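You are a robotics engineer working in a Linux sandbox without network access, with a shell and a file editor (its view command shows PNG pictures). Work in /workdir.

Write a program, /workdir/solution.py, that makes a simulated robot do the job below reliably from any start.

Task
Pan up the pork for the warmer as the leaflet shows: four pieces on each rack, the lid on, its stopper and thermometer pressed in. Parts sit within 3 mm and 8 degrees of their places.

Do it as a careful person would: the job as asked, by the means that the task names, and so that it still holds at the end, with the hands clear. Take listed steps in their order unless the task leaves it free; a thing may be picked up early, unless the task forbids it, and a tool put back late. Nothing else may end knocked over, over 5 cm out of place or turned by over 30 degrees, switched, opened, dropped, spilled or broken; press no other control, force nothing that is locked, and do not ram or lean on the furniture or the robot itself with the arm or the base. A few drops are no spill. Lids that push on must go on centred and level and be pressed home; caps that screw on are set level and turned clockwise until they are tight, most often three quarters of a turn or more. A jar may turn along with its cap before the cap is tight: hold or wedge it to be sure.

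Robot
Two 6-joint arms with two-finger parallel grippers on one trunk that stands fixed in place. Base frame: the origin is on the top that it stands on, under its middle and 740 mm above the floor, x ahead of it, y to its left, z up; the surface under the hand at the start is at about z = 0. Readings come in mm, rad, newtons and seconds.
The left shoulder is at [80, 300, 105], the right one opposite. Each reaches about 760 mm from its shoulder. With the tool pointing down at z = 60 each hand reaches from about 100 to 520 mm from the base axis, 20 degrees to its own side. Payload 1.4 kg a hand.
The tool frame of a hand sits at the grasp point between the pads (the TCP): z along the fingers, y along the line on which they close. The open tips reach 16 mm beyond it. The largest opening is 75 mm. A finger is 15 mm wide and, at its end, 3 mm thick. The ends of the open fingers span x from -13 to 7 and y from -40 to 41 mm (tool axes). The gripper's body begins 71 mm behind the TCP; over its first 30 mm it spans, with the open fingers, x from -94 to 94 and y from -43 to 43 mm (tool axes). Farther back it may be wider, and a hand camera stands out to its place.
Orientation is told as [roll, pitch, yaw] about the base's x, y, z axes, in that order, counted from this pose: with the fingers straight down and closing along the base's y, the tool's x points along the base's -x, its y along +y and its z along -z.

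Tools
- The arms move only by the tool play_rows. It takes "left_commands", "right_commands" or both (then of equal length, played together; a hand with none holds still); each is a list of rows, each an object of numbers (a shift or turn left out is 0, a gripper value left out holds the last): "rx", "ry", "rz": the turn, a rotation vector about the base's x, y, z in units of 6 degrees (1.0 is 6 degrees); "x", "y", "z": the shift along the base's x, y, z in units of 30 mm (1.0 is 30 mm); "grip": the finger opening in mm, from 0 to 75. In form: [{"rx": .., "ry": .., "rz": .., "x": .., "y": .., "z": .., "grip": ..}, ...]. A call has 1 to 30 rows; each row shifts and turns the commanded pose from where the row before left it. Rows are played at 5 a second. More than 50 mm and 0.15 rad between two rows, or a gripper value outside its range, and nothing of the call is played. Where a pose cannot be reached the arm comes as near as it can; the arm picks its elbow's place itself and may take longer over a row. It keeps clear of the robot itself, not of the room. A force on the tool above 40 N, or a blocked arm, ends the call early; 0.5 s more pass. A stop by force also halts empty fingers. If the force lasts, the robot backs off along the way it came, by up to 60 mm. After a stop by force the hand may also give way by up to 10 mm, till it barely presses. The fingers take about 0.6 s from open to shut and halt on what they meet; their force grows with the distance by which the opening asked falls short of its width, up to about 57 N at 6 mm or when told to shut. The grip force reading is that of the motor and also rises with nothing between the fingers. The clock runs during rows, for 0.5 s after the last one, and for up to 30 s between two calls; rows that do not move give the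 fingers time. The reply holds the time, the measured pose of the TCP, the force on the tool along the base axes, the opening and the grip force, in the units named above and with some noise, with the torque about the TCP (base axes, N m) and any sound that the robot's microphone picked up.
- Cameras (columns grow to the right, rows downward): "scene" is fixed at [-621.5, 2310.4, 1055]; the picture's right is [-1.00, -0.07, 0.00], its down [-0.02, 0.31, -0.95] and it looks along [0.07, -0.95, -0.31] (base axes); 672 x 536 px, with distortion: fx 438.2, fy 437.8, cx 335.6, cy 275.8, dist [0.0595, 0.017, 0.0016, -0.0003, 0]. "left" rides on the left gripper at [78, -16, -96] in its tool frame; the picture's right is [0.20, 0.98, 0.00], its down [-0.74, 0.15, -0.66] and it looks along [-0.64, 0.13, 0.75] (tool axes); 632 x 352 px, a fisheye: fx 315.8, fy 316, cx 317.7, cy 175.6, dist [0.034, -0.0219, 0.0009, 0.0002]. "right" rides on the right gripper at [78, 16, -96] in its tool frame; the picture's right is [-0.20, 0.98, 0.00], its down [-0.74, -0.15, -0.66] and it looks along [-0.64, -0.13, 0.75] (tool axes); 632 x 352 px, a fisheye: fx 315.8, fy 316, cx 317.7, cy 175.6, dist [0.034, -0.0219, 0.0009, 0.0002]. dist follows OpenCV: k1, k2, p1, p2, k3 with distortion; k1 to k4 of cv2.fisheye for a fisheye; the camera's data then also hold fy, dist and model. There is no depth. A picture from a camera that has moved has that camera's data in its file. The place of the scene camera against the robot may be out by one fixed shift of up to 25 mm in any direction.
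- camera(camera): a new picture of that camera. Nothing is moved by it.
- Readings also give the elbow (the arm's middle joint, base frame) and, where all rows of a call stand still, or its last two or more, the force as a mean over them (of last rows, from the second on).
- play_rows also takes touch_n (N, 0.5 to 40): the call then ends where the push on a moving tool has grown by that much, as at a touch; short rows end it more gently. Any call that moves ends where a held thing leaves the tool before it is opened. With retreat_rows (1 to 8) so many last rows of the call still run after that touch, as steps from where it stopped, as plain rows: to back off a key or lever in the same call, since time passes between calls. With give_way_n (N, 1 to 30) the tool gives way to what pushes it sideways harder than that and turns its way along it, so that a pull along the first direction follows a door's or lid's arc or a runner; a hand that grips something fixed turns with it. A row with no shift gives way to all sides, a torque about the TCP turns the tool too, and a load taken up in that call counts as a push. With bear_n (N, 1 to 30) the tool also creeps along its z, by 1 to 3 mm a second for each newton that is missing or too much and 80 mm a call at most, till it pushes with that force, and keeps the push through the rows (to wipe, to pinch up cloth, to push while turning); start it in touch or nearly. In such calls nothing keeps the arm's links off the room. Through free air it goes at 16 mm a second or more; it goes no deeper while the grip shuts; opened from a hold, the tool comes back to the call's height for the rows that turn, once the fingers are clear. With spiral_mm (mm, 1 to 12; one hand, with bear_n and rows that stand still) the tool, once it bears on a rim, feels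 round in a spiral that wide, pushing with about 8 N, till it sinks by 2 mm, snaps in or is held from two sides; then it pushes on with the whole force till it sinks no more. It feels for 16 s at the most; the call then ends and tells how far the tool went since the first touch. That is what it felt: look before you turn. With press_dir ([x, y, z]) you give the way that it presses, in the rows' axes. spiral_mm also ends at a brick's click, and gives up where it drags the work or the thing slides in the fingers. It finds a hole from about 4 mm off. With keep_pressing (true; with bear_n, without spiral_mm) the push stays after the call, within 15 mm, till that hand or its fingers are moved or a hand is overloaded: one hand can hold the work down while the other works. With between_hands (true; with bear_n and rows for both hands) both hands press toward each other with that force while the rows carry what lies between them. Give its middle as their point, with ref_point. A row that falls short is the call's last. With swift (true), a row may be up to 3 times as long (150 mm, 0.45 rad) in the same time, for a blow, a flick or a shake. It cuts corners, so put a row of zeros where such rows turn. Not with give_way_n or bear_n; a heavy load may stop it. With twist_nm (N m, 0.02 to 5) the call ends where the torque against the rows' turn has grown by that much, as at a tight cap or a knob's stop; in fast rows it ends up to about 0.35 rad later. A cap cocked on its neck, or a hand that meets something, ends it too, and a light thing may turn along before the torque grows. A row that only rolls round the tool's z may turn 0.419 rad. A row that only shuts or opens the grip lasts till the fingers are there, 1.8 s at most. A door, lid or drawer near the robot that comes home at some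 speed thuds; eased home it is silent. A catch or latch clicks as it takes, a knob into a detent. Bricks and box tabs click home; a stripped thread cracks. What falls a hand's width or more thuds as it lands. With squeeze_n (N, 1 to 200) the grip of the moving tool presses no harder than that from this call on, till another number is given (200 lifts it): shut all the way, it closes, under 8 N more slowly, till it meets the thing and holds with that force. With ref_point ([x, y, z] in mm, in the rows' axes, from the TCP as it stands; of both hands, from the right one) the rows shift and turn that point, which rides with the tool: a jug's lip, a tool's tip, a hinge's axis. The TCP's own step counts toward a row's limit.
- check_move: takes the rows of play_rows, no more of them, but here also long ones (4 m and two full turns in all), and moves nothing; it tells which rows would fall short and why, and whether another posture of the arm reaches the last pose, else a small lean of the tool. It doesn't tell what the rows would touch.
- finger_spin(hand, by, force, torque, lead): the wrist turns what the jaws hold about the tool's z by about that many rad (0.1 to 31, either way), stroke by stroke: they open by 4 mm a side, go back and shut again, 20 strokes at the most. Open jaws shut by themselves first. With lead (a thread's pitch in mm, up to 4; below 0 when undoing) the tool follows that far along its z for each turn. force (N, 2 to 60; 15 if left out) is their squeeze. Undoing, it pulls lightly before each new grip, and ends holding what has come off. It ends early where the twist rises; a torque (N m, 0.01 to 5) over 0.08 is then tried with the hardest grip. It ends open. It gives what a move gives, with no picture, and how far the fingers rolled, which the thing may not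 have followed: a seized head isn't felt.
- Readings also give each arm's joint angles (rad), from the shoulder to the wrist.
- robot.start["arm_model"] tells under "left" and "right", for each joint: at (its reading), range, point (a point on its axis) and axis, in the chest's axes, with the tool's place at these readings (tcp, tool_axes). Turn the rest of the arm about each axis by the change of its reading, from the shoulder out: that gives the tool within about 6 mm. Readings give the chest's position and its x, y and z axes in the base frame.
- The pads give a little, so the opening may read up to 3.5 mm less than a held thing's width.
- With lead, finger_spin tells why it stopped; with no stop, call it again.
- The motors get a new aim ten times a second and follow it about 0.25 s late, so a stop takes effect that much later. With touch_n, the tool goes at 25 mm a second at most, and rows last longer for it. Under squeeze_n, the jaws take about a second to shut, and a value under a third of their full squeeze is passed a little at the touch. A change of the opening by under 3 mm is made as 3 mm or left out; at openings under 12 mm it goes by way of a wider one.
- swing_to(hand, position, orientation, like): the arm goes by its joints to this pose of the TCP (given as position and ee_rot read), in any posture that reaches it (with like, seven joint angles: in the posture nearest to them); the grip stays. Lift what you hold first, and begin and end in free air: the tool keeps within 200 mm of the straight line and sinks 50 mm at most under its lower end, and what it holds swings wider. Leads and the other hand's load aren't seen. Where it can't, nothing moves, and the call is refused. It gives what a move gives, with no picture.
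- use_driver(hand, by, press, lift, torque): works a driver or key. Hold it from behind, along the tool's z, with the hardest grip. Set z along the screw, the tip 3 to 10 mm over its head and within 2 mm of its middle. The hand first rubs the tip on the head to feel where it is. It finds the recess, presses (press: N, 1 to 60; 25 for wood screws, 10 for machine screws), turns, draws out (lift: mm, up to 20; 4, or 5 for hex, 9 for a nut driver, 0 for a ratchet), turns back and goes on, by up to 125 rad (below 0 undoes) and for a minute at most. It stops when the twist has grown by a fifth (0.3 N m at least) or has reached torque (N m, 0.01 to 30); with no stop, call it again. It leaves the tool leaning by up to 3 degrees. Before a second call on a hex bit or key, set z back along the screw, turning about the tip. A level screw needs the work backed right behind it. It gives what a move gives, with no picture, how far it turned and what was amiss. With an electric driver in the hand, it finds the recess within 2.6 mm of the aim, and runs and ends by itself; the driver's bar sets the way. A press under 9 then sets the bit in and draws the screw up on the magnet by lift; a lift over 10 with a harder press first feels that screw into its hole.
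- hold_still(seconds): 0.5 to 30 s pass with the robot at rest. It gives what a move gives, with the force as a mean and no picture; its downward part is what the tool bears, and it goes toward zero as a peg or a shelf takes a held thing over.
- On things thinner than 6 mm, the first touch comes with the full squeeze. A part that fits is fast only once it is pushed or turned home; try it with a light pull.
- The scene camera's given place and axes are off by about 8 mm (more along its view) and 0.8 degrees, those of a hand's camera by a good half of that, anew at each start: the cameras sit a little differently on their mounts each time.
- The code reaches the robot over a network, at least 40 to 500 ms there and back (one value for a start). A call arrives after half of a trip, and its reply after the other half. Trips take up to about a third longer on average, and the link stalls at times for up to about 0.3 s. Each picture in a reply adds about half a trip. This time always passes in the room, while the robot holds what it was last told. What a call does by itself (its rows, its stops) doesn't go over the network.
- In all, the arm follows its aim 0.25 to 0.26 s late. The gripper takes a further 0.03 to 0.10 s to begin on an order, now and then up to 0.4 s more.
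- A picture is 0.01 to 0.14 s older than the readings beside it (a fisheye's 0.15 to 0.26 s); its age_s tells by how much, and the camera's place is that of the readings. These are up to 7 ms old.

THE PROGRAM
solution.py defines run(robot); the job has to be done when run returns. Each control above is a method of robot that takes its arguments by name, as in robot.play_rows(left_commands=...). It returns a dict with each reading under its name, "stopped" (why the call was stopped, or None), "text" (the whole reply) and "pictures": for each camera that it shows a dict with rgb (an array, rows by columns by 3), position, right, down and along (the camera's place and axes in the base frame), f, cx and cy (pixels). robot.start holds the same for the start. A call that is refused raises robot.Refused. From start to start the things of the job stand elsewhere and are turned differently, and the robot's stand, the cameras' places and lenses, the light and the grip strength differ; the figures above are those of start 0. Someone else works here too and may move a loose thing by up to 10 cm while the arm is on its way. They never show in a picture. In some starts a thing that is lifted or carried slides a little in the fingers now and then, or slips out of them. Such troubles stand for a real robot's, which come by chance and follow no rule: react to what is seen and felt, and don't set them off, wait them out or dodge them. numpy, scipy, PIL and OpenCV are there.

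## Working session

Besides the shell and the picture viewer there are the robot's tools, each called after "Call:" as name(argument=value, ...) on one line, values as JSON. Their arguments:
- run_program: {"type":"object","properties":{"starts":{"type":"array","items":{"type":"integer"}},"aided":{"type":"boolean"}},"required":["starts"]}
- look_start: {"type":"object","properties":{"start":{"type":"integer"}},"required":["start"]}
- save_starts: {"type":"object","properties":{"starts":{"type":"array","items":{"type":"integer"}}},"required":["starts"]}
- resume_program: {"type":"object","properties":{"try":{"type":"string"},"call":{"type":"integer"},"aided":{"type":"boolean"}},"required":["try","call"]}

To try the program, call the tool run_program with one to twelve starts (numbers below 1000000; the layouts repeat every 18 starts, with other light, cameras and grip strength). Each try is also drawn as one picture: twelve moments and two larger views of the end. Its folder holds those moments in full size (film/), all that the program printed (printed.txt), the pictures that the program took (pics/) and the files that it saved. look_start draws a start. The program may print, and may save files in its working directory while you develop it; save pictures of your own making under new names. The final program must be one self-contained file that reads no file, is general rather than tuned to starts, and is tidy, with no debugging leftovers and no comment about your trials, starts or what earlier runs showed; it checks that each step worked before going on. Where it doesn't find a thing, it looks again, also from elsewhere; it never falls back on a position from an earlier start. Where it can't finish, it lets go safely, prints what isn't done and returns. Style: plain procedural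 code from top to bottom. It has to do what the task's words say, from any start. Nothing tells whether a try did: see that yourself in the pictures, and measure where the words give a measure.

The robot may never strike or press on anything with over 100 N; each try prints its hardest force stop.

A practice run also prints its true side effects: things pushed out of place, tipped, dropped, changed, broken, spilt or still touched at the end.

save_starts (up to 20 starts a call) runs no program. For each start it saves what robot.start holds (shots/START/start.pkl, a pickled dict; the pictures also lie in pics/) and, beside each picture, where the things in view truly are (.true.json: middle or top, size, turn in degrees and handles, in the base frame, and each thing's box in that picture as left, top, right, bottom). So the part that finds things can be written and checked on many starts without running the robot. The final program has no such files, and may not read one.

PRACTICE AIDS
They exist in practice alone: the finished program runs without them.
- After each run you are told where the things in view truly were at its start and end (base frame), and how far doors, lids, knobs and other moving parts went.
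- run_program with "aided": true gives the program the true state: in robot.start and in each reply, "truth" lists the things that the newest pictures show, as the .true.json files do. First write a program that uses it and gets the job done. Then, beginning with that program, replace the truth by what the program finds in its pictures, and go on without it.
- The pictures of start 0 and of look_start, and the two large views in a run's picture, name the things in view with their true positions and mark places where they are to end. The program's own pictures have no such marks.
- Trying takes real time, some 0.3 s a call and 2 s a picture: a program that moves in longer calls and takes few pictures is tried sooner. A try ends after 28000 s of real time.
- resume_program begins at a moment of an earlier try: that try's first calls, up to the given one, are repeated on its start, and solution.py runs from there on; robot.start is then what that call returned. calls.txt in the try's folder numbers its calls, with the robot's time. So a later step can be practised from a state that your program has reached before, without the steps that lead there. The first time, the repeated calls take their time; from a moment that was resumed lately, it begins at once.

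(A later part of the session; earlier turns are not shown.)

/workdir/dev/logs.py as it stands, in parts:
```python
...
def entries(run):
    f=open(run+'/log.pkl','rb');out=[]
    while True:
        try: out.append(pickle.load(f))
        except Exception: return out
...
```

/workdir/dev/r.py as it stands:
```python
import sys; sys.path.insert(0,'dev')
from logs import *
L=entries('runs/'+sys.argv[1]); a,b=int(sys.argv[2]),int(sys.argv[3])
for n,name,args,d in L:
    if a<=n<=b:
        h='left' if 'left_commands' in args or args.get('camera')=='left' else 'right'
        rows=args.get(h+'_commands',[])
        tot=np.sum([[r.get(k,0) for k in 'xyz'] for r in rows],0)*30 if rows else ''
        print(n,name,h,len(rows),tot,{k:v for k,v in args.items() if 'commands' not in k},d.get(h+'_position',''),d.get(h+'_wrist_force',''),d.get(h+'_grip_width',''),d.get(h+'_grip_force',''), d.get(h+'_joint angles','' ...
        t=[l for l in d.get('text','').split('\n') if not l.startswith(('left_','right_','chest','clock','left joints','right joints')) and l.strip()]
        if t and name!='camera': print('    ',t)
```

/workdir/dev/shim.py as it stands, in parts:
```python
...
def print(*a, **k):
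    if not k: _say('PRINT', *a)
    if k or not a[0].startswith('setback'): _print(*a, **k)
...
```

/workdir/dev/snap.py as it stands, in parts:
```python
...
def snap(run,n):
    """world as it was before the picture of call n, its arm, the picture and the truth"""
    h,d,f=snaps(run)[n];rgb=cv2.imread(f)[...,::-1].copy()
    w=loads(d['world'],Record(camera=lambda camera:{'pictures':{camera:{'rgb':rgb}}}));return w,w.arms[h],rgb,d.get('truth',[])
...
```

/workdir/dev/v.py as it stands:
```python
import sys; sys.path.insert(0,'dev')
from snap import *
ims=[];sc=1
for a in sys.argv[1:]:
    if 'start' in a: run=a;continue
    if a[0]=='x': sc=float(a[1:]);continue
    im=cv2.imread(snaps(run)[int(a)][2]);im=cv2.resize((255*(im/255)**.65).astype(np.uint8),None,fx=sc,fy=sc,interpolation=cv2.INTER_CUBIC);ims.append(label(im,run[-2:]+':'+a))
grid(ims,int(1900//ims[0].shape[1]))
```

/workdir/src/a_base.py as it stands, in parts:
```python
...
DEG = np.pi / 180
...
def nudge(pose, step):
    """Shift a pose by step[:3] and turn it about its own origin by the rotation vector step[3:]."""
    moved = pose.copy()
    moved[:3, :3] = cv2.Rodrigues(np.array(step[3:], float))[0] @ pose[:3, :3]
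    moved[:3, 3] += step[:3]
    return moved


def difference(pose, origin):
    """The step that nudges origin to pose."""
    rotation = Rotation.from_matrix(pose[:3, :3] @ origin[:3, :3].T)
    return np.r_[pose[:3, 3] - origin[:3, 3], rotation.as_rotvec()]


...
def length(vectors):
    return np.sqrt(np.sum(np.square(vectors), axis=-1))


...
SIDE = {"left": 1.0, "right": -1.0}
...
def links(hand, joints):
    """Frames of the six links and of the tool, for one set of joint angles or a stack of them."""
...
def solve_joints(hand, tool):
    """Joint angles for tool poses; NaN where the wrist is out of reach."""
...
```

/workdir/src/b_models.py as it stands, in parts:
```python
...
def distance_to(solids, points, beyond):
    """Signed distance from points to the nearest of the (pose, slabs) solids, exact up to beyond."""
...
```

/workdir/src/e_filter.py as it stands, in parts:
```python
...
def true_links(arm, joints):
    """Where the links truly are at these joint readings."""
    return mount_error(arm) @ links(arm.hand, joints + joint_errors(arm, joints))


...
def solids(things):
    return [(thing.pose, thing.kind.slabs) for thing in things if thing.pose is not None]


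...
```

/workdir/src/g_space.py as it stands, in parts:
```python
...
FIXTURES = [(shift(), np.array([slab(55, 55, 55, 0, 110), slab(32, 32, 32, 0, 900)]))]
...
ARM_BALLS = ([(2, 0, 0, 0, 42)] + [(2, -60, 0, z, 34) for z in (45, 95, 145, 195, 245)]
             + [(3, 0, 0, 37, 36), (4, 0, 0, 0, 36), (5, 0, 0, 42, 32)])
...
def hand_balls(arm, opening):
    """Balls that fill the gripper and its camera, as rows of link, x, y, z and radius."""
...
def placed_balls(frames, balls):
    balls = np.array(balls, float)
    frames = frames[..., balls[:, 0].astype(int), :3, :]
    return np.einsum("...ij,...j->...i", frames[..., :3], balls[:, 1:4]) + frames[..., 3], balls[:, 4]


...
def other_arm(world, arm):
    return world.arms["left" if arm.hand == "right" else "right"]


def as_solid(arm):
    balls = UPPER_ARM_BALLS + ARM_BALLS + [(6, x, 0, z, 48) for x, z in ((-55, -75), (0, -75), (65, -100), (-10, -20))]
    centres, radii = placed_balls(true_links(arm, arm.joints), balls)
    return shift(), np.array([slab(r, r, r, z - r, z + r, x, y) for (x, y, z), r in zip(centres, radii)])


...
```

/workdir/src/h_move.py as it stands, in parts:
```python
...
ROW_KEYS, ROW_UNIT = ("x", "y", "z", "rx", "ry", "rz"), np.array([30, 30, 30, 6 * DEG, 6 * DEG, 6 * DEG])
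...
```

View /workdir/v/lay0.png

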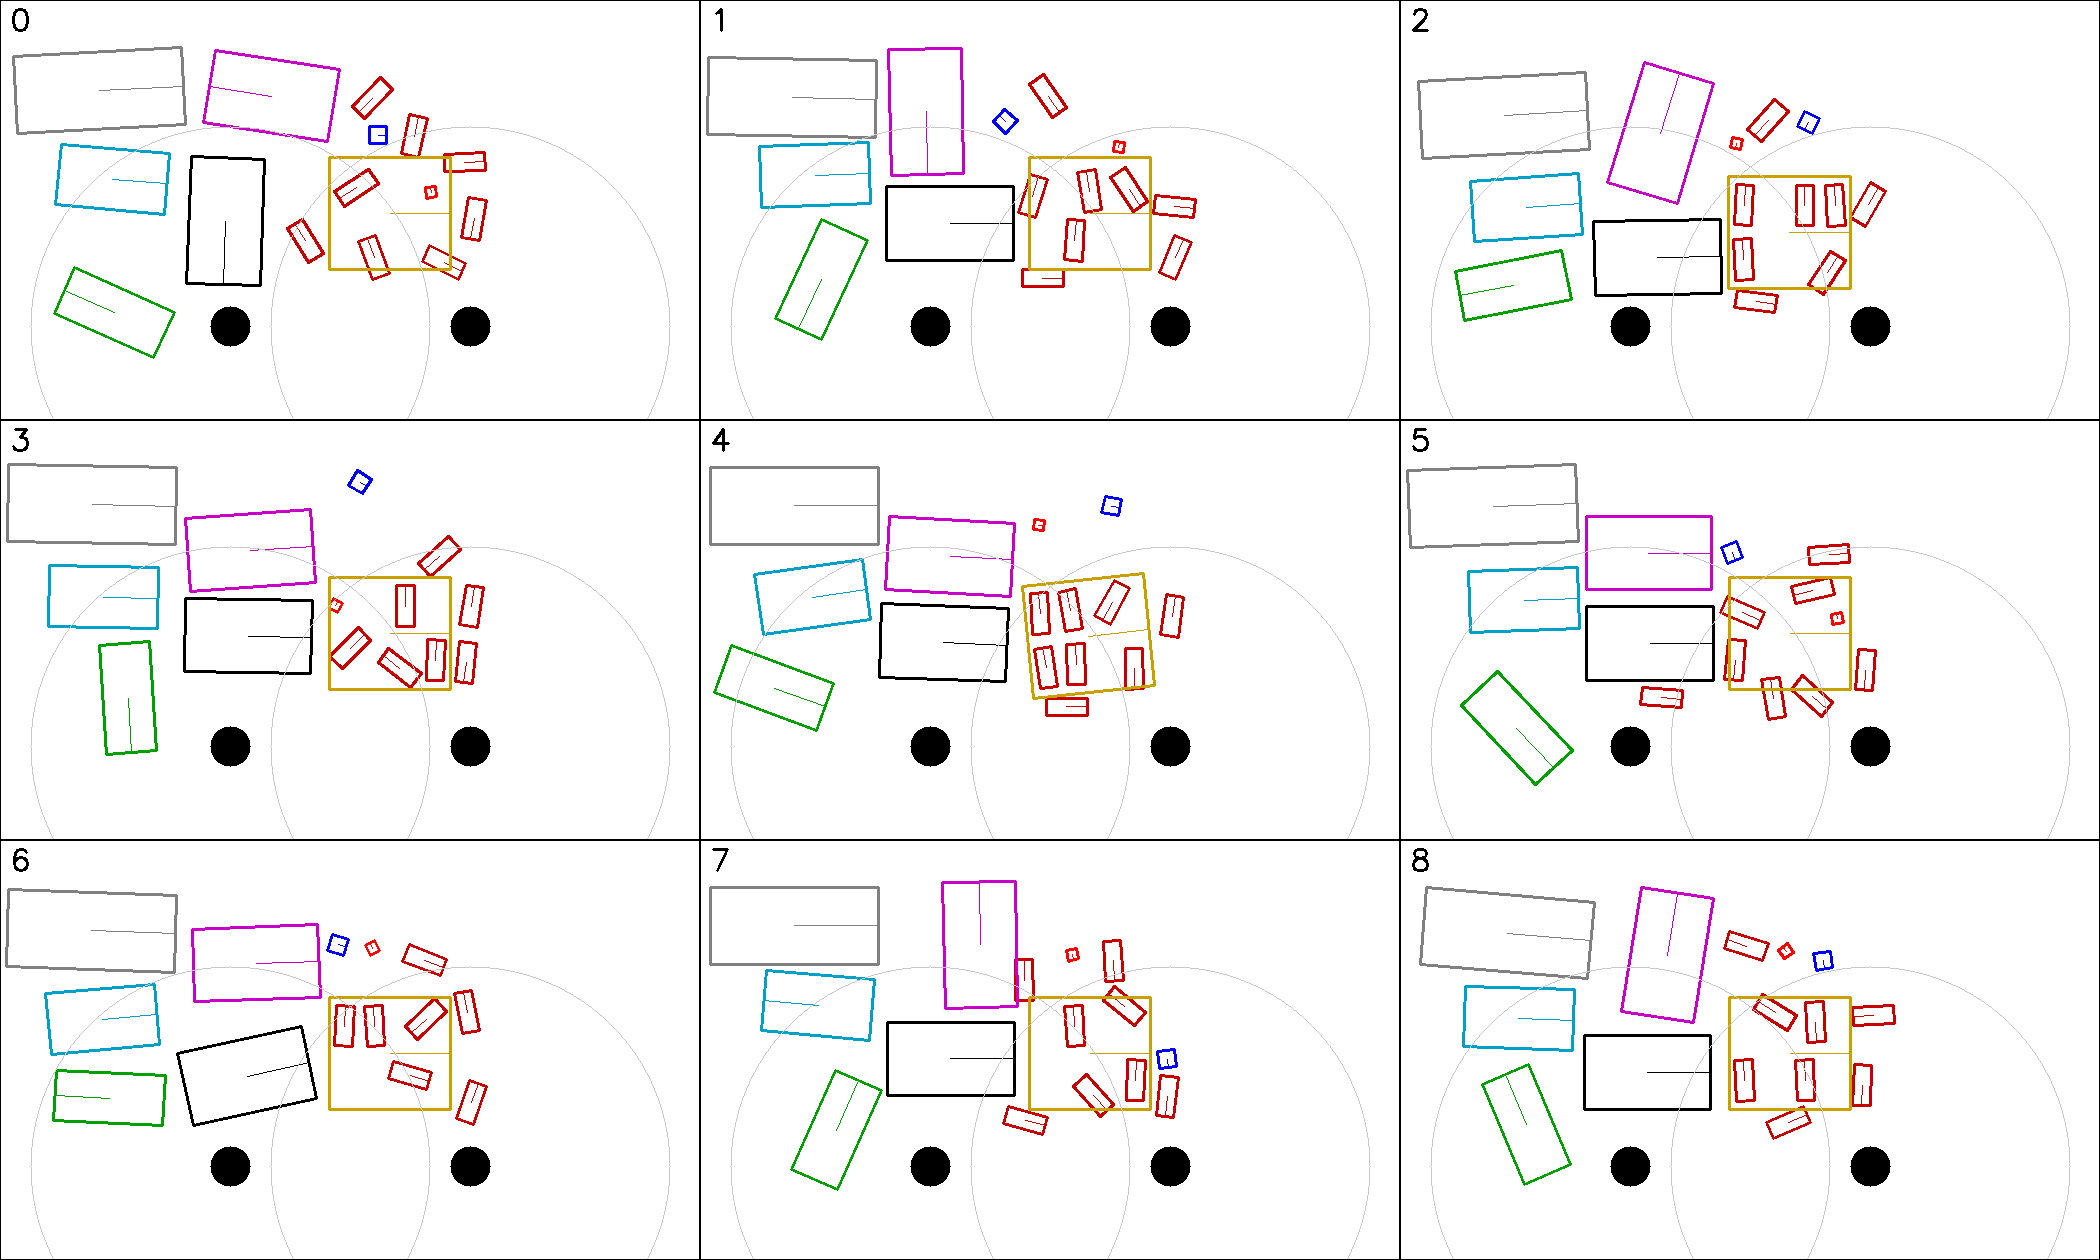

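View /workdir/v/lay1.png

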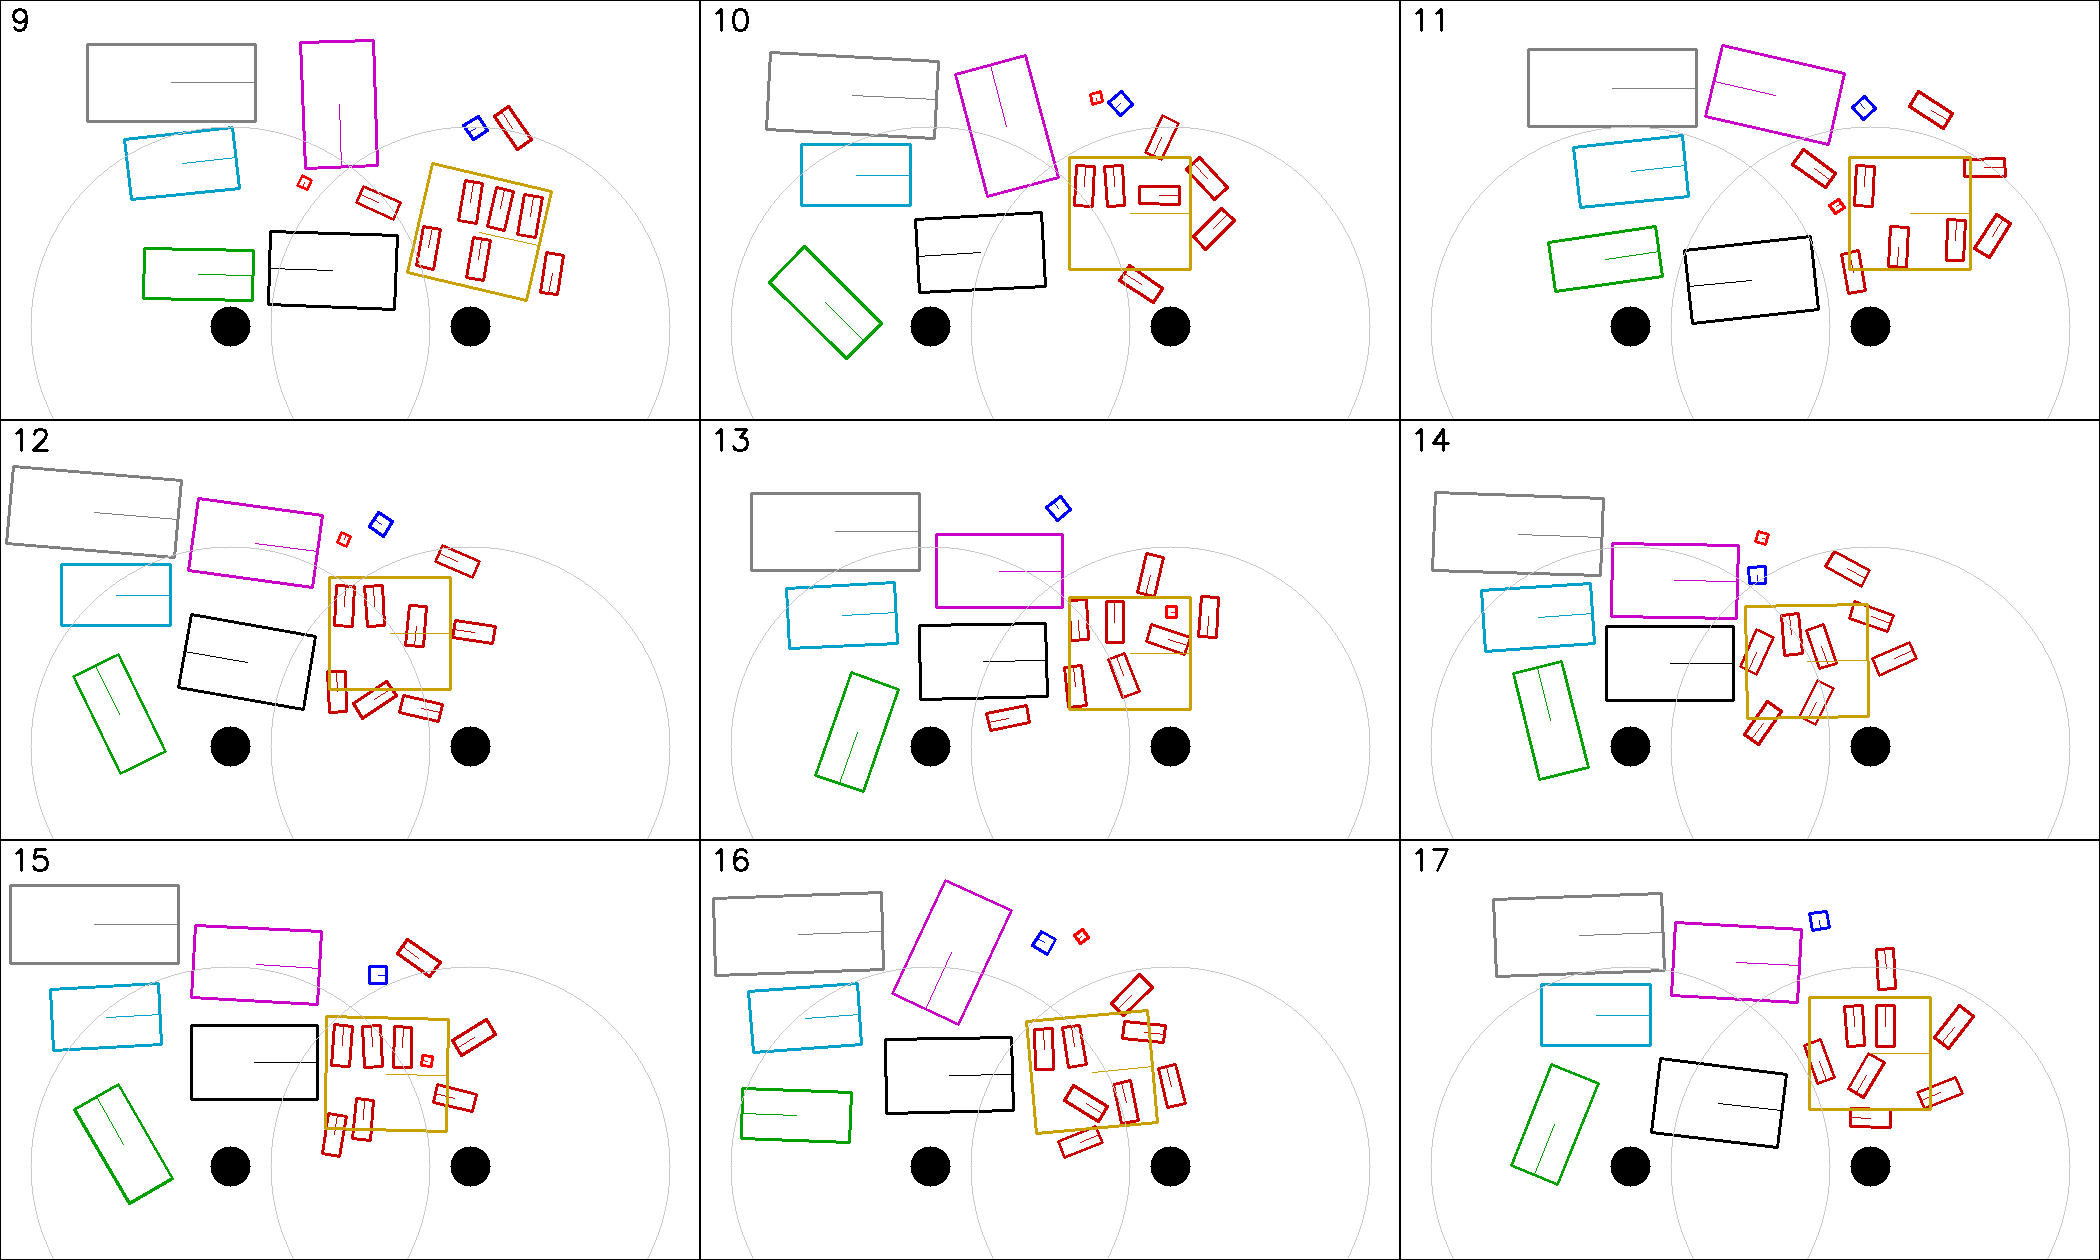

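```bash
cd /workdir; grep -h "TEXT" runs/009_*/dev.txt | sed 's/^\[[^]]*\] *//' | cut -c1-330 | sed 's/[-0-9.]\+/N/g' | sort | uniq -c | sort -rn | head -24; grep -h "out of reach" runs/009_*/dev.txt | grep TEXT | cut -c1-260 | head -12
```

```text
     18 TEXT None | ['heard: snap'] [[N, N, N]]
     13 TEXT None | ['heard: pop'] [[N, N, N]]
     11 TEXT None | ['stops so far: N, the hardest at N N'] [[N, N, N]]
     10 TEXT None | ['heard: pop', 'stops so far: N, the hardest at N N'] [[N, N, N]]
      9 TEXT None | ['heard: snap', 'stops so far: N, the hardest at N N'] [[N, N, N]]
      7 TEXT stopped in row N (right hand): the arm was blocked; the commanded pose is now the measured one | ['stops so far: N'] [[N, N, N]]
      6 TEXT stopped in row N (right hand): the force on the tool changed by as much as was asked; the commanded pose now lies on the row's line, as far along as the tool got | ['stops so far: N'] [[N, N, N]]
      6 TEXT stopped in row N (left hand): the force on the tool passed its limit at N N (the readings are from after the stop); the commanded pose is now the measured one | ['stops so far: N, the hardest at N N'] [[N, N, N]]
      6 TEXT None | ['the left tool went since the first touch: [N, N, N]', 'stops so far: N, the hardest at N N'] [[N, N, N]]
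      4 TEXT None | [] [[N, N, N]]
      2 TEXT stopped in row N (right hand): the force on the tool passed its limit at N N (the readings are from after the stop); the commanded pose is now the measured one | ['stops so far: N, the hardest at N N'] [[N, N, N]]
      2 TEXT stopped in row N (left hand): the held thing left the tool; the commanded pose is now the measured one | ['stops so far: N, the hardest at N N'] [[N, N, N]]
      2 TEXT None | ['the left tool went since the first touch: [N, N, N]'] [[N, N, N]]
      2 TEXT None | ['right hand out of reach, approached as far as the arm can: row N (row N: the arm would meet the other arm; short by N mm and N rad)'] [[N, N, N]]
      2 TEXT None | ["left hand out of reach, approached as far as the arm can: row N (row N: the arm would meet the robot's body; short by N mm and N rad)", 'heard: snap'] [[N, N, N]]
      1 TEXT stopped in row N (left hand): the held thing left the tool; the commanded pose is now the measured one | [] [[N, N, N]]
      1 TEXT stopped in row N (left hand): the force on the tool changed by as much as was asked; the commanded pose now lies on the row's line, as far along as the tool got | [] [[N, N, N]]
      1 TEXT stopped in row N (left hand): the force on the tool changed by as much as was asked; the commanded pose now lies on the row's line, as far along as the tool got | ['stops so far: N'] [[N, N, N]]
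      1 TEXT stopped in row N (left hand): the arm was blocked; the commanded pose is now the measured one | ['stops so far: N'] [[N, N, N]]
      1 TEXT None | ['heard: snap', 'stops so far: N'] [[N, N, N]]
      1 TEXT None | ["left hand out of reach, approached as far as the arm can: row N (row N: the arm would meet the robot's body; short by N mm and N rad)"] [[N, N, N]]
      1 TEXT None | ["left hand out of reach, approached as far as the arm can: row N (row N: the arm can't take that pose from this posture; short by N mm and N rad)"] [[N, N, N]]
[161 352s]   TEXT None | ["left hand out of reach, approached as far as the arm can: row 1 (row 1: the arm can't take that pose from this posture; short by 0.0 mm and 0.087 rad)"] [[-1.7, 0.0, 2.5]]
[766 1522s]   TEXT None | ["left hand out of reach, approached as far as the arm can: row 12 (row 12: the arm would meet the robot's body; short by 0.0 mm and 0.0 rad)", 'heard: snap'] [[-5.9, -0.2, 13.5]]
[768 1525s]   TEXT None | ["left hand out of reach, approached as far as the arm can: row 2 (row 2: the arm would meet the robot's body; short by 9.0 mm and 0.0 rad)"] [[0.3, -0.8, 6.9]]
[371 612s]   TEXT None | ['right hand out of reach, approached as far as the arm can: row 4 (row 4: the arm would meet the other arm; short by 12.0 mm and 0.0 rad)'] [[0.7, 0.3, -0.4]]
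[373 613s]   TEXT None | ['right hand out of reach, approached as far as the arm can: row 1 (row 1: the arm would meet the other arm; short by 4.0 mm and 0.0 rad)'] [[1.4, 0.2, -0.9]]
[573 924s]   TEXT None | ["left hand out of reach, approached as far as the arm can: row 14 (row 14: the arm would meet the robot's body; short by 0.0 mm and 0.0 rad)", 'heard: snap'] [[-10.6, -0.5, 19.3]]
```

```bash
cd /workdir; python3 dev/r.py 009_start0 428 438 j | cut -c1-330; cat dev/ed.py; cat dev/lib.py | head -40
```

```text
428 camera right 0  {'camera': 'right'}     
429 play_rows right 1 [0. 0. 0.] {'squeeze_n': 60} [471.4, -277.4, 41.5] [1.0, 1.2, -0.3] 40.0 56.3 [0.206, 0.496, 0.0, 1.562, 1.045, 2.192, 1.759]
430 play_rows right 6 [-1.01 -0.31 44.97] {} [469.1, -279.0, 77.8] [0.6, 0.0, -1.8] 40.0 56.8 [0.201, 0.476, 0.0, 1.443, 1.199, 2.19, 1.754]
431 play_rows right 30 [-191.83  545.84  134.17] {} [280.6, 264.1, 211.2] [-0.9, -1.5, -2.9] 40.0 56.8 [1.168, 0.792, 0.0, 0.613, 0.806, 1.478, 0.07]
432 play_rows right 5 [-83.52  64.12 -32.27] {} [194.6, 325.9, 176.0] [-1.1, -3.1, -2.7] 40.0 56.0 [1.325, 0.901, 0.0, 0.595, 0.672, 1.415, -0.093]
433 camera right 0  {'camera': 'right'}     
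434 play_rows right 3 [-1.63  5.42  8.21] {} [193.8, 328.0, 165.2] [-0.1, -0.3, -1.6] 40.0 56.1 [1.33, 0.881, 0.0, 0.679, 0.604, 1.424, -0.106]
     ['stops so far: 1', 'stopped in row 3 (right hand): the arm was blocked; the commanded pose is now the measured one']
435 hold_still right 0  {'seconds': 0.5} [193.8, 328.0, 165.3] [-0.2, -0.4, -1.9] 40.0 56.3 [1.33, 0.881, 0.0, 0.679, 0.604, 1.424, -0.106]
     ['stops so far: 1']
436 hold_still right 0  {'seconds': 0.5} [193.8, 328.0, 165.3] [0.7, -1.3, -1.6] 40.0 56.5 [1.33, 0.881, 0.0, 0.679, 0.604, 1.424, -0.106]
     ['stops so far: 1']
437 play_rows right 22 [ -0.39   3.58 -98.54] {'touch_n': 6} [195.2, 335.2, 129.0] [-1.2, -0.4, -0.3] 40.0 56.7 [1.332, 0.845, 0.0, 0.915, 0.37, 1.426, -0.106]
     ['stops so far: 1', "stopped in row 12 (right hand): the force on the tool changed by as much as was asked; the commanded pose now lies on the row's line, as far along as the tool got"]
438 play_rows right 1 [0. 0. 0.] {'squeeze_n': 200} [195.2, 335.0, 128.5] [-0.3, 1.0, -0.5] 56.0 0.0 [1.332, 0.846, 0.0, 0.915, 0.37, 1.426, -0.106]
     ['stops so far: 1']
def sub(f,*pairs):
    f=f if '/' in f else '/workdir/src/'+f
    s=open(f).read()
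    for a,b in pairs:
        assert s.count(a)==1,(f,a,s.count(a))
        s=s.replace(a,b)
    open(f,'w').write(s)
def between(f,a,b,new):
    f=f if '/' in f else '/workdir/src/'+f
    s=open(f).read();i=s.index(a);j=s.index(b,i) if b else len(s)
    open(f,'w').write(s[:i]+new+s[j:])
import glob as _g
for _f in sorted(_g.glob('/workdir/src/[a-y]_*.py')): exec(compile(open(_f).read(),_f,'exec'))
from logs import *
def show(rgb,sets,camera,sc=2,gamma=.6):
    im=cv2.resize((255*(rgb[...,::-1]/255)**gamma).astype(np.uint8),None,fx=sc,fy=sc,interpolation=cv2.INTER_CUBIC)
    for P,good in sets:
        for u,g in zip(project(carry(inverse(camera),P[:,:3])),np.broadcast_to(good,len(P))):
            cv2.circle(im,tuple(np.round(((u+.5)*sc-.5)*8).astype(int).tolist()),8,(0,255,0) if g>.4 else (255,0,255),-1,cv2.LINE_AA,3)
    return im
def grey(rgb): return cv2.GaussianBlur(np.log(rgb.astype(np.float32).mean(2)+12),(0,0),.7)
def bundle(items,build,G,sig,iters=(2.,1.5,1.,.8,.7),prior=None,verbose=True):
    """items: records with view,pose,spread,key; refine shape parameters G with a free pose per item"""
    keys=[k for k in G if sig.get(k,sig.get('*'))];G=dict(G);G0=dict(G);S=np.array([sig.get(k,sig.get('*')) for k in keys])
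    for it in items: it.pose0=it.pose.copy()
    for width in iters:
        H=np.diag(1/S**2.);g=-np.array([G[k]-G0[k] for k in keys])/S**2.;back=[];sc=[];cache={}
        for it in items:
            if it.key not in cache:
                E0=build(G,it.key);D=[]
                for k in keys:
                    E=build({**G,k:G[k]+1e-3},it.key);D.append((E[:,:3]-E0[:,:3])/1e-3 if len(E)==len(E0) else E0[:,:3]*0)
                cache[it.key]=E0,np.array(D)
            E0,D=cache[it.key];E=edges_of(Record(edges=E0,bodies=[]),it.pose,it.view.camera);seen=in_sight(it.view,E,getattr(it,'screens',()))
            if seen.sum()<12: continue
            st,J=profiles(it.view,E[seen],it.pose[:3,3],np.ceil(3*width));off,wt=peaks(st)
            b=wt*np.exp(-.5*(off/width)**2);tot=b.sum(1);tr=tot/(tot+.15);y=(b*off).sum(1)/(tot+1e-9);it.edges=E[seen];it.found=b.max(1);it.seen=seen;sc.append(it.found.mean())
            K=np.einsum('kni,ni->nk',D[:,seen]@it.pose[:3,:3].T,J[:,:3]);F=np.linalg.inv(it.spread)
            A=np.linalg.inv(F+J.T@(J*tr[:,None]));B=J.T@(K*tr[:,None]);a=J.T@(tr*y)-F@difference(it.pose,it.pose0)
            H+=K.T@(K*tr[:,None])-B.T@A@B;g+=K.T@(tr*y)-B.T@A@a;back.append((it,A,B,a))
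        d=np.linalg.solve(H,g)*1.3
        for k,v in zip(keys,d): G[k]+=v
        for it,A,B,a in back: it.pose=nudge(it.pose,A@(a*1.3-B@d))
        if verbose: print(width,np.mean(sc).round(3),end='; ')
    print({k:round(float(G[k]),2) for k in G});return G
```

```bash
cd /workdir; cat > /tmp/bl.py <<'E'
import sys; sys.path.insert(0,'dev')
from lib import *
for run in sorted(glob.glob('runs/00[6-9]*')):
    L=entries(run);prev=None;cmd={}
    for n,name,a,d in L:
        if 'left_position' not in d: continue
        for h in SIDE:
            q=np.delete(d[h+'_joint angles'],2);T=links(h,q)[6]
            if h not in cmd: cmd[h]=T
            rows=a.get(h+'_commands',[])
            for r in rows: cmd[h]=nudge(cmd[h],np.array([r.get(k,0) for k in ROW_KEYS])*ROW_UNIT)
            if rows and d.get('stopped') and 'blocked' in d['stopped']:
                q0=np.delete(prev[h+'_joint angles'],2)
                print(run[5:],n,h,len(rows),d['stopped'][:18],'pos',links(h,q0)[6,:3,3].round(),'q0',q0,'cmd-meas',difference(cmd[h],links(h,q0)[6])[:3].round(),'qc-q0',(solve_joints(h,cmd[h])-q0).round(2),'q-q0',(q-q0).round(2))
            if rows and (d.get('stopped') or 'bear_n' in a): cmd[h]=T
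        prev=d
E
python3 /tmp/bl.py
```

```text
009_start0 434 right 3 stopped in row 3 ( pos [195. 326. 176.] q0 [ 1.32  0.9   0.59  0.67  1.42 -0.09] cmd-meas [-2. 10. 21.] qc-q0 [ 0.01 -0.04  0.05 -0.11  0.01 -0.02] q-q0 [ 0.01 -0.02  0.08 -0.07  0.01 -0.01]
009_start0 644 right 15 stopped in row 15  pos [257. -15. 105.] q0 [ 0.95 -0.34  2.46  0.05  1.53 -0.02] cmd-meas [-53. 352.  86.] qc-q0 [ 0.37  1.24 -1.88  0.56 -0.12 -0.1 ] q-q0 [ 0.36  1.24 -1.83  0.58 -0.11 -0.1 ]
009_start0 693 right 3 stopped in row 3 ( pos [200. 328. 181.] q0 [ 1.32  0.86  0.68  0.59  1.41 -0.11] cmd-meas [-3. 11. 16.] qc-q0 [ 0.01  0.02 -0.05 -0.03  0.   -0.01] q-q0 [ 0.01  0.02 -0.01  0.02  0.   -0.01]
009_start0 763 right 3 stopped in row 3 ( pos [202. 331. 183.] q0 [ 1.31  0.87  0.67  0.57  1.41 -0.1 ] cmd-meas [-5.  2. 11.] qc-q0 [ 0.01 -0.04  0.05 -0.06  0.   -0.02] q-q0 [ 0.01  0.    0.04  0.02  0.   -0.02]
009_start0 817 right 3 stopped in row 3 ( pos [202. 331. 181.] q0 [ 1.31  0.9   0.62  0.61  1.41 -0.1 ] cmd-meas [-8.  2. 14.] qc-q0 [ 0.02 -0.02  0.01 -0.01  0.   -0.03] q-q0 [ 0.01  0.    0.03  0.02  0.   -0.02]
009_start0 880 right 7 stopped in row 7 ( pos [196. 332. 184.] q0 [ 1.33  0.88  0.65  0.6   1.42 -0.12] cmd-meas [ -1.   5. -29.] qc-q0 [ 0.01 -0.07  0.28 -0.25  0.01 -0.  ] q-q0 [ 0.   -0.03  0.26 -0.2   0.01  0.  ]
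009_start0 885 right 3 stopped in row 3 ( pos [198. 332. 187.] q0 [ 1.33  0.88  0.64  0.6   1.42 -0.12] cmd-meas [2. 0. 3.] qc-q0 [-0.   -0.01  0.03 -0.03 -0.    0.01] q-q0 [0.   0.01 0.03 0.01 0.   0.  ]
009_start15 490 left 5 stopped in row 5 ( pos [382. 299. 139.] q0 [-0.2  -0.57  2.62 -0.07  1.07 -0.41] cmd-meas [ 0. -1. 30.] qc-q0 [ 0.   -0.03 -0.11  0.14  0.    0.  ] q-q0 [ 0.01 -0.   -0.06  0.08  0.01 -0.01]
```

```bash
cd /workdir; cat > /tmp/bl2.py <<'E'
import sys; sys.path.insert(0,'dev')
from lib import *
R=[]
for run in sorted(glob.glob('runs/00[6-9]*')):
    L=entries(run);prev=None;cmd={};ok={}
    for n,name,a,d in L:
        if 'left_position' not in d: continue
        for h in SIDE:
            q=np.delete(d[h+'_joint angles'],2);T=links(h,q)[6]
            if h not in cmd: cmd[h]=T;ok[h]=n==0 and d['clock']<1
            rows=a.get(h+'_commands',[])
            for r in rows: cmd[h]=nudge(cmd[h],np.array([r.get(k,0) for k in ROW_KEYS])*ROW_UNIT)
            if rows and (d.get('stopped') or 'bear_n' in a or 'out of reach' in d['text']): cmd[h]=T;ok[h]=False
            elif rows and ok[h] and not any(rows[-1].get(k,0) for k in ROW_KEYS):
                e=difference(cmd[h],T);R.append((length(e[:3]),run[5:],n,h,e[:3].round(),(e[3:]/DEG).round(1),(solve_joints(h,cmd[h])-q).round(2),d[h+'_wrist_force'],d[h+'_grip_width']))
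        prev=d
R.sort(key=lambda r:-r[0]);print(len(R),np.percentile([r[0] for r in R],[10,50,90,99]))
for r in R[:14]+R[30:130:12]: print(*r[1:])
E
python3 /tmp/bl2.py; python3 dev/r.py 009_start15 486 491 | cut -c1-220
```

```text
6376 [ 1.39  3.17  7.78 27.72]
009_start3 383 left [-61.   6. -27.] [ 1.1 15.3 -0.3] [ 0.    0.03  0.05  0.19 -0.03  0.01] [4.3, -1.2, 10.1] 3.6
009_start3 382 left [-54.   5. -26.] [ 1.1 13.7 -0.5] [ 0.    0.03  0.05  0.16 -0.02  0.  ] [4.5, 1.4, 9.1] 3.6
009_start3 381 left [-46.   5. -26.] [ 1.2 12.3 -0.4] [ 0.    0.03  0.04  0.14 -0.02 -0.  ] [3.7, -0.3, 9.4] 3.6
009_start15 132 left [-46.   2. -20.] [ 0.2 10.6  0.5] [ 0.    0.02  0.05  0.11 -0.01  0.01] [3.0, -0.9, 10.4] 39.9
008_start2 122 right [ 1. 10. 48.] [ 7.7 -2.4  0.8] [ 0.   -0.04 -0.03 -0.06 -0.02 -0.  ] [-0.5, 0.9, -4.6] 11.6
008_start2 109 right [ 0.  7. 47.] [ 7.5 -2.4  0.4] [ 0.   -0.03 -0.05 -0.05 -0.01  0.  ] [1.2, 1.6, -3.6] 11.6
008_start2 121 right [ 1.  9. 46.] [ 7.5 -2.4  0.8] [ 0.   -0.05 -0.03 -0.06 -0.01 -0.  ] [0.2, 0.5, -5.3] 11.6
008_start2 123 right [ 1. 11. 46.] [ 7.7 -2.3  0.8] [ 0.   -0.04 -0.03 -0.07 -0.02 -0.  ] [-0.6, -1.5, -5.4] 11.6
008_start2 114 right [ 1. 10. 46.] [ 7.9 -2.4  0.9] [ 0.   -0.04 -0.02 -0.08 -0.02 -0.  ] [-0.6, 1.0, -4.8] 11.6
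009_start13 96 right [ -6.  -9. -45.] [-3.9  3.  -0.8] [-0.    0.07  0.04 -0.03 -0.02  0.02] [1.3, -2.0, 11.4] 39.7
009_start3 380 left [-38.   5. -23.] [ 1.2 10.3 -0.4] [-0.    0.03  0.04  0.12 -0.01 -0.  ] [3.6, -0.8, 9.2] 3.6
009_start13 97 right [-14. -12. -41.] [-4.8  4.1 -0.1] [ 0.    0.07  0.03  0.01 -0.03  0.01] [0.7, 0.3, 9.6] 39.7
008_start2 120 right [ 1.  9. 43.] [ 7.1 -2.4  0.8] [ 0.   -0.04 -0.02 -0.07 -0.01 -0.01] [0.6, 1.4, -3.8] 11.6
009_start15 131 left [-39.   1. -20.] [-0.1  9.2  0.4] [ 0.    0.03  0.04  0.09 -0.01  0.01] [1.8, -0.4, 10.9] 39.9
009_start13 94 right [  3.  -5. -36.] [-2.7  0.9 -1.1] [-0.01  0.06  0.03 -0.04  0.01  0.01] [-1.3, -0.1, 12.2] 39.7
009_start2 538 left [14. -5. 25.] [-2.8 -6.1  0.5] [-0.   -0.01 -0.03 -0.08  0.03 -0.02] [-1.0, 0.2, -5.6] 11.6
008_start2 59 left [13. -6. 25.] [-2.9 -6.   0.9] [ 0.03 -0.01 -0.02 -0.08  0.05  0.01] [1.2, -0.4, -4.3] 11.6
009_start4 450 left [12. -2. 25.] [-1.2 -5.3 -0.1] [-0.   -0.03 -0.01 -0.05 -0.02  0.  ] [-1.0, -0.1, -5.7] 11.5
008_start13 53 left [13. -6. 22.] [-1.6 -4.3  0.1] [ 0.   -0.01 -0.04 -0.03  0.01  0.  ] [-0.9, 0.6, -6.0] 11.5
008_start4 75 left [14. -2. 21.] [-1.  -5.6  0.2] [ 0.   -0.02 -0.03 -0.05 -0.02  0.01] [-0.4, -0.5, -4.8] 11.5
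009_start14 731 left [13. -5. 21.] [-2.2 -5.3  0.1] [ 0.   -0.02 -0.03 -0.05  0.02 -0.01] [-1.0, -0.6, -5.4] 11.6
009_start8 686 left [13. -4. 20.] [-1. -5. -0.] [ 0.01 -0.   -0.03 -0.06 -0.01  0.02] [-0.7, -0.4, -6.0] 11.5
008_start4 79 left [14. -4. 19.] [-1.5 -5.6 -0.2] [-0.   -0.02 -0.02 -0.06 -0.03  0.01] [-0.1, 0.2, -4.3] 11.5
486 play_rows left 20 [0. 0. 0.] {'bear_n': 25, 'press_dir': [0, 0, -1]} [337.5, 311.9, 148.3] [-8.3, -0.5, 16.4] 16.4 52.5 
487 play_rows left 20 [0. 0. 0.] {'bear_n': 30, 'press_dir': [0, 0, -1], 'spiral_mm': 3} [337.9, 310.1, 148.9] [-4.0, 1.5, 11.9] 16.4 53.3 
     ['the left tool went since the first touch: [0.3, 0.2, -0.1]']
488 play_rows left 20 [0. 0. 0.] {'bear_n': 30, 'press_dir': [0, 0, -1]} [382.2, 298.2, 138.9] [-10.0, -1.6, 22.3] 16.4 53.3 
489 hold_still right 0  {'seconds': 0.5} [123.1, -527.0, 273.4] [0.8, -0.3, -0.1] 56.5 0.0 
490 play_rows left 5 [ 0.29 -0.04 30.  ] {} [384.3, 297.4, 153.1] [0.5, -0.8, 0.4] 16.4 53.5 
     ['stops so far: 1', 'stopped in row 5 (left hand): the arm was blocked; the commanded pose is now the measured one']
491 hold_still right 0  {'seconds': 0.5} [123.1, -527.0, 273.4] [-0.2, -0.9, 0.3] 56.5 0.0 
     ['stops so far: 1']
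```

```bash
cd /workdir; cat > /tmp/bl3.py <<'E'
import sys; sys.path.insert(0,'dev')
from lib import *
for run in sorted(glob.glob('runs/00[7-9]*')):
    L=entries(run);last=-10
    for n,name,a,d in L:
        if 'left_position' not in d or n<45: continue
        for h in SIDE:
            if h+'_commands' not in a: continue
            q=np.delete(d[h+'_joint angles'],2)
            if (q[2]<.75 or q[0]>1.25) and d[h+'_grip_force']>10 and n>last+12: print(run[5:],n,h,q.round(2),d[h+'_position'],(d.get('stopped') or '')[25:50]);last=n
E
python3 /tmp/bl3.py | head -50; grep -n "other arm" runs/009*/dev.txt | cut -c1-60
```

```text
007_start9 166 right [1.25 0.47 1.28 1.3  1.91 1.25] [201.0, 76.2, 112.8] 
008_start2 111 right [ 1.21  0.65  0.63  0.94  1.27 -0.21] [217.1, 237.0, 267.3] 
008_start4 153 left [ 0.46  1.06  0.53  0.88  1.56 -0.07] [610.8, 32.2, 74.6] 
008_start9 71 left [0.48 0.9  0.69 0.82 1.81 0.55] [605.8, 34.0, 121.1] 
008_start9 148 right [1.26 0.35 1.28 1.06 1.67 0.2 ] [194.5, 103.0, 162.7] 
009_start0 379 left [ 1.22  0.91  0.68  1.05  1.11 -0.71] [205.8, -241.3, 103.1] 
009_start0 431 right [1.17 0.79 0.61 0.81 1.48 0.07] [280.6, 264.1, 211.2] 
009_start0 483 right [0.3  0.88 0.73 1.28 1.66 0.52] [530.0, -147.5, 79.2] 
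009_start0 612 left [ 0.48  1.1   0.65  0.56  1.21 -0.08] [609.2, -45.0, 49.9] 
009_start0 644 right [ 1.31  0.9   0.62  0.63  1.42 -0.12] [205.3, 328.4, 171.9] hand): the arm was blocke
009_start0 691 right [ 1.32  0.86  0.68  0.59  1.41 -0.11] [200.3, 327.3, 180.9] 
009_start0 730 right [ 1.33  0.83  0.93  0.37  1.44 -0.1 ] [195.1, 333.1, 130.4] 
009_start0 761 right [ 1.31  0.87  0.67  0.57  1.41 -0.1 ] [202.1, 330.9, 183.0] 
009_start0 783 right [ 1.32  0.86  0.89  0.4   1.38 -0.15] [196.5, 335.0, 129.7] 
009_start0 815 right [ 1.31  0.9   0.62  0.61  1.41 -0.1 ] [202.3, 331.2, 181.1] 
009_start0 844 right [1.29 0.87 0.87 0.41 1.3  0.  ] [196.1, 333.4, 127.9] 
009_start0 877 right [ 1.32  0.87  0.68  0.56  1.41 -0.1 ] [199.5, 331.7, 181.7] 
009_start0 917 right [1.3  0.85 0.9  0.38 1.32 0.02] [193.7, 332.8, 130.2] 
009_start1 367 right [1.16 0.97 0.35 1.53 2.15 1.07] [317.9, 140.4, 143.5] 
009_start1 461 right [ 1.28  0.42  1.7   0.99  1.63 -0.31] [179.0, 14.9, 31.1] 
009_start1 529 right [ 0.48  1.    0.74  0.65  1.52 -0.24] [614.7, -10.9, 56.6] 
009_start1 633 right [ 0.98  0.74  0.62  1.14  1.23 -0.29] [322.5, 164.5, 197.5] 
009_start1 710 left [ 1.34  0.26  1.76  1.06  1.33 -1.14] [134.2, -23.5, 61.9] 
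009_start1 833 right [0.35 0.28 0.74 1.4  1.17 1.81] [416.4, -59.0, 387.6] 
009_start1 902 left [ 1.26 -0.55  1.95  1.5   2.56 -1.91] [263.1, 198.2, 307.7] 
009_start1 917 right [0.26 0.46 0.73 1.34 1.05 1.93] [482.0, -63.2, 336.0] 
009_start1 959 right [0.3  0.39 0.72 1.32 1.17 1.99] [474.1, -66.2, 365.4] 
009_start1 1070 left [ 1.31 -0.66  1.94  1.5   2.66 -1.81] [254.5, 222.0, 338.9] 
009_start1 1154 left [ 1.28 -0.6   1.91  1.5   2.65 -1.86] [260.2, 210.3, 338.1] 
009_start1 1190 left [0.25 0.46 0.73 1.36 1.17 1.82] [488.3, 84.5, 321.1] 
009_start1 1253 right [0.2  0.42 0.75 1.48 1.03 1.86] [458.3, -93.5, 333.5] 
009_start1 1301 right [ 1.3  -0.53  2.04  1.36  2.55 -1.95] [262.1, -169.7, 285.0] 
009_start1 1322 left [ 1.28 -0.66  1.92  1.39  2.56 -1.8 ] [256.4, 208.6, 335.5] 
009_start1 1343 right [ 1.3  -0.62  2.01  1.33  2.53 -1.84] [258.7, -188.0, 306.8] 
009_start1 1379 right [0.38 0.44 0.72 1.38 1.1  1.83] [439.9, -23.7, 337.8] 
009_start1 1421 right [0.37 0.46 0.7  1.49 1.02 1.83] [422.8, -26.5, 329.5] 
009_start1 1463 right [0.38 0.48 0.7  1.38 1.04 1.98] [451.5, -17.4, 331.1] 
009_start1 1484 left [0.31 0.42 0.63 1.38 1.13 1.91] [459.3, 55.5, 373.0] 
009_start10 115 right [1.29 0.68 0.96 1.25 2.08 1.16] [236.2, 147.0, 118.8] 
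009_start10 128 right [1.25 0.73 1.1  1.11 1.92 1.17] [227.8, 149.1, 53.0] 
009_start10 397 left [ 1.3   0.74  1.25  0.59  1.06 -0.67] [150.0, -236.5, 42.1] 
009_start11 56 left [ 1.48  0.15  1.75  1.25  1.8  -1.49] [166.7, 2.0, 118.2] 
009_start11 121 right [ 1.35  0.22  1.62  1.29  1.55 -1.8 ] [172.2, 27.6, 114.6] 
009_start11 182 right [1.35 0.48 1.24 1.31 1.92 1.31] [165.9, 97.2, 118.3] 
009_start11 195 right [1.36 0.5  1.48 1.03 1.9  1.32] [162.3, 103.8, 49.8] 
009_start11 328 left [ 1.47  0.14  1.54  1.44  1.8  -1.51] [172.0, -0.6, 172.4] 
009_start11 451 right [-0.44  1.08  0.52  1.34  1.28  1.77] [598.8, -454.8, 69.1] 
009_start11 549 left [ 1.3   0.01  1.72  1.4   1.5  -1.67] [166.7, 39.6, 145.9] 
009_start11 583 right [ 1.44  0.2   1.74  1.14  1.74 -1.73] [174.6, 31.8, 101.3] 
009_start11 610 right [ 1.52 -0.28  1.89  0.83  2.11 -0.48] [180.1, -9.6, 227.2] 
runs/009_start2/dev.txt:237:[371 612s]   TEXT None | ['right
runs/009_start2/dev.txt:240:[373 613s]   TEXT None | ['rightException ignored on flushing sys.stdout:
BrokenPipeError: [Errno 32] Broken pipe
```

```bash
cd /workdir; cat > /tmp/bl4.py <<'E'
import sys; sys.path.insert(0,'dev')
from snap import *
for run,ns in (('009_start0',(430,431,432,434,435,437,643,644,691,693)),('009_start2',(369,371,373)),('009_start15',(488,490,491))):
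  for n,name,a,d in entries('runs/'+run):
    if n in ns and 'left_position' in d: print(n,np.delete(d['left_joint angles'],2),d['left_wrist_force'],np.delete(d['right_joint angles'],2),d['right_wrist_force'],d['right_position'])
w,arm,rgb,T=snap('009_start0',433)
c,r=placed_balls(true_links(arm,arm.joints),np.vstack([ARM_BALLS,hand_balls(arm,40)]))
for nm,s in (('fix',FIXTURES),('other',[as_solid(other_arm(w,arm))]),('things',solids(t for t in w.things if t is not arm.held))):
    g=distance_to(s,c,200)-r;i=g.argmin();print(nm,g[i].round(),i,c[i].round(),r[i])
print(links('left',w.arms['left'].joints)[:,:3,3].round());print(links('right',arm.joints)[:,:3,3].round())
E
python3 /tmp/bl4.py; python3 dev/v.py x1.5 009_start0 433 692; ls runs/009_start0/film
```

```text
430 [-1.3  -0.29  1.49  1.41  1.57 -0.  ] [1.2, 0.4, 0.8] [0.2  0.48 1.44 1.2  2.19 1.75] [0.6, 0.0, -1.8] [469.1, -279.0, 77.8]
431 [-1.3  -0.29  1.49  1.41  1.57 -0.  ] [0.4, 0.2, -0.2] [1.17 0.79 0.61 0.81 1.48 0.07] [-0.9, -1.5, -2.9] [280.6, 264.1, 211.2]
432 [-1.3  -0.29  1.49  1.41  1.57 -0.  ] [0.0, -1.1, -0.3] [ 1.32  0.9   0.59  0.67  1.42 -0.09] [-1.1, -3.1, -2.7] [194.6, 325.9, 176.0]
434 [-1.29 -0.29  1.49  1.41  1.57 -0.  ] [-0.1, -0.1, -0.3] [ 1.33  0.88  0.68  0.6   1.42 -0.11] [-0.1, -0.3, -1.6] [193.8, 328.0, 165.2]
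435 [-1.29 -0.29  1.49  1.41  1.57 -0.  ] [0.8, -0.2, 0.7] [ 1.33  0.88  0.68  0.6   1.42 -0.11] [-0.2, -0.4, -1.9] [193.8, 328.0, 165.3]
437 [-1.29 -0.29  1.49  1.41  1.57 -0.  ] [0.3, 0.2, -0.7] [ 1.33  0.84  0.92  0.37  1.43 -0.11] [-1.2, -0.4, -0.3] [195.2, 335.2, 129.0]
643 [-1.29 -0.3   1.51  1.39  1.58  0.01] [-0.4, -0.4, 0.4] [ 0.95 -0.34  2.46  0.05  1.53 -0.02] [1.4, 1.0, -0.8] [257.3, -14.6, 105.5]
644 [-1.29 -0.3   1.51  1.39  1.58  0.01] [0.9, 1.2, 0.5] [ 1.31  0.9   0.62  0.63  1.42 -0.12] [-0.2, 0.5, -1.8] [205.3, 328.4, 171.9]
691 [-1.29 -0.29  1.5   1.4   1.57  0.01] [-1.1, -0.4, 0.3] [ 1.32  0.86  0.68  0.59  1.41 -0.11] [0.1, -0.3, -1.3] [200.3, 327.3, 180.9]
693 [-1.29 -0.29  1.5   1.4   1.56  0.01] [-0.1, -0.1, 0.6] [ 1.32  0.88  0.67  0.61  1.41 -0.12] [0.6, 0.0, -1.5] [196.0, 327.6, 166.0]
369 [-1.3  -0.3   1.49  1.4   1.56 -0.01] [-0.7, -0.4, -1.4] [1.38 0.57 1.22 1.08 2.23 1.34] [0.1, -0.5, -0.5] [213.6, 147.2, 107.5]
371 [-1.3  -0.3   1.49  1.4   1.56 -0.01] [-0.2, -0.4, 0.1] [1.46 0.57 1.09 1.28 2.23 1.44] [0.7, 0.3, -0.4] [175.5, 144.7, 136.0]
373 [-1.3  -0.3   1.49  1.4   1.56 -0.01] [-0.6, -0.2, 0.1] [1.47 0.57 1.08 1.28 2.23 1.44] [1.4, 0.2, -0.9] [175.9, 145.1, 137.6]
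488 [-0.2  -0.57  2.62 -0.07  1.07 -0.41] [-10.0, -1.6, 22.3] [-1.31 -0.29  1.49  1.41  1.56 -0.02] [0.0, -0.7, 0.5] [123.2, -527.0, 273.4]
490 [-0.19 -0.57  2.56  0.01  1.08 -0.42] [0.5, -0.8, 0.4] [-1.31 -0.29  1.49  1.41  1.56 -0.02] [-0.9, -0.9, 0.2] [123.1, -527.0, 273.4]
491 [-0.19 -0.57  2.56  0.01  1.08 -0.42] [1.3, 0.0, -1.0] [-1.31 -0.29  1.49  1.41  1.56 -0.02] [-0.2, -0.9, 0.3] [123.1, -527.0, 273.4]
fix 23.0 92 [173. 287. 161.] 7.866200466200466
other 65.0 104 [170. 289. 195.] 12.22284382284382
things 53.0 32 [223. 313. 125.] 1.4420454545454546
[[ 60. 300. 105.]
 [ 65. 319. 105.]
 [ 45. 247. 358.]
 [101. 445. 503.]
 [111. 482. 440.]
 [111. 482. 440.]
 [125. 527. 275.]]
[[  60. -300.  105.]
 [  65. -281.  105.]
 [ 115.  -80.  269.]
 [ 174.  153.  347.]
 [ 188.  212.  305.]
 [ 188.  212.  305.]
 [ 195.  326.  176.]]
00_0s.png
01_56s.png
02_140s.png
03_203s.png
04_314s.png
05_485s.png
06_751s.png
07_981s.png
08_1215s.png
09_1419s.png
10_1747s.png
11_2072s.png
```

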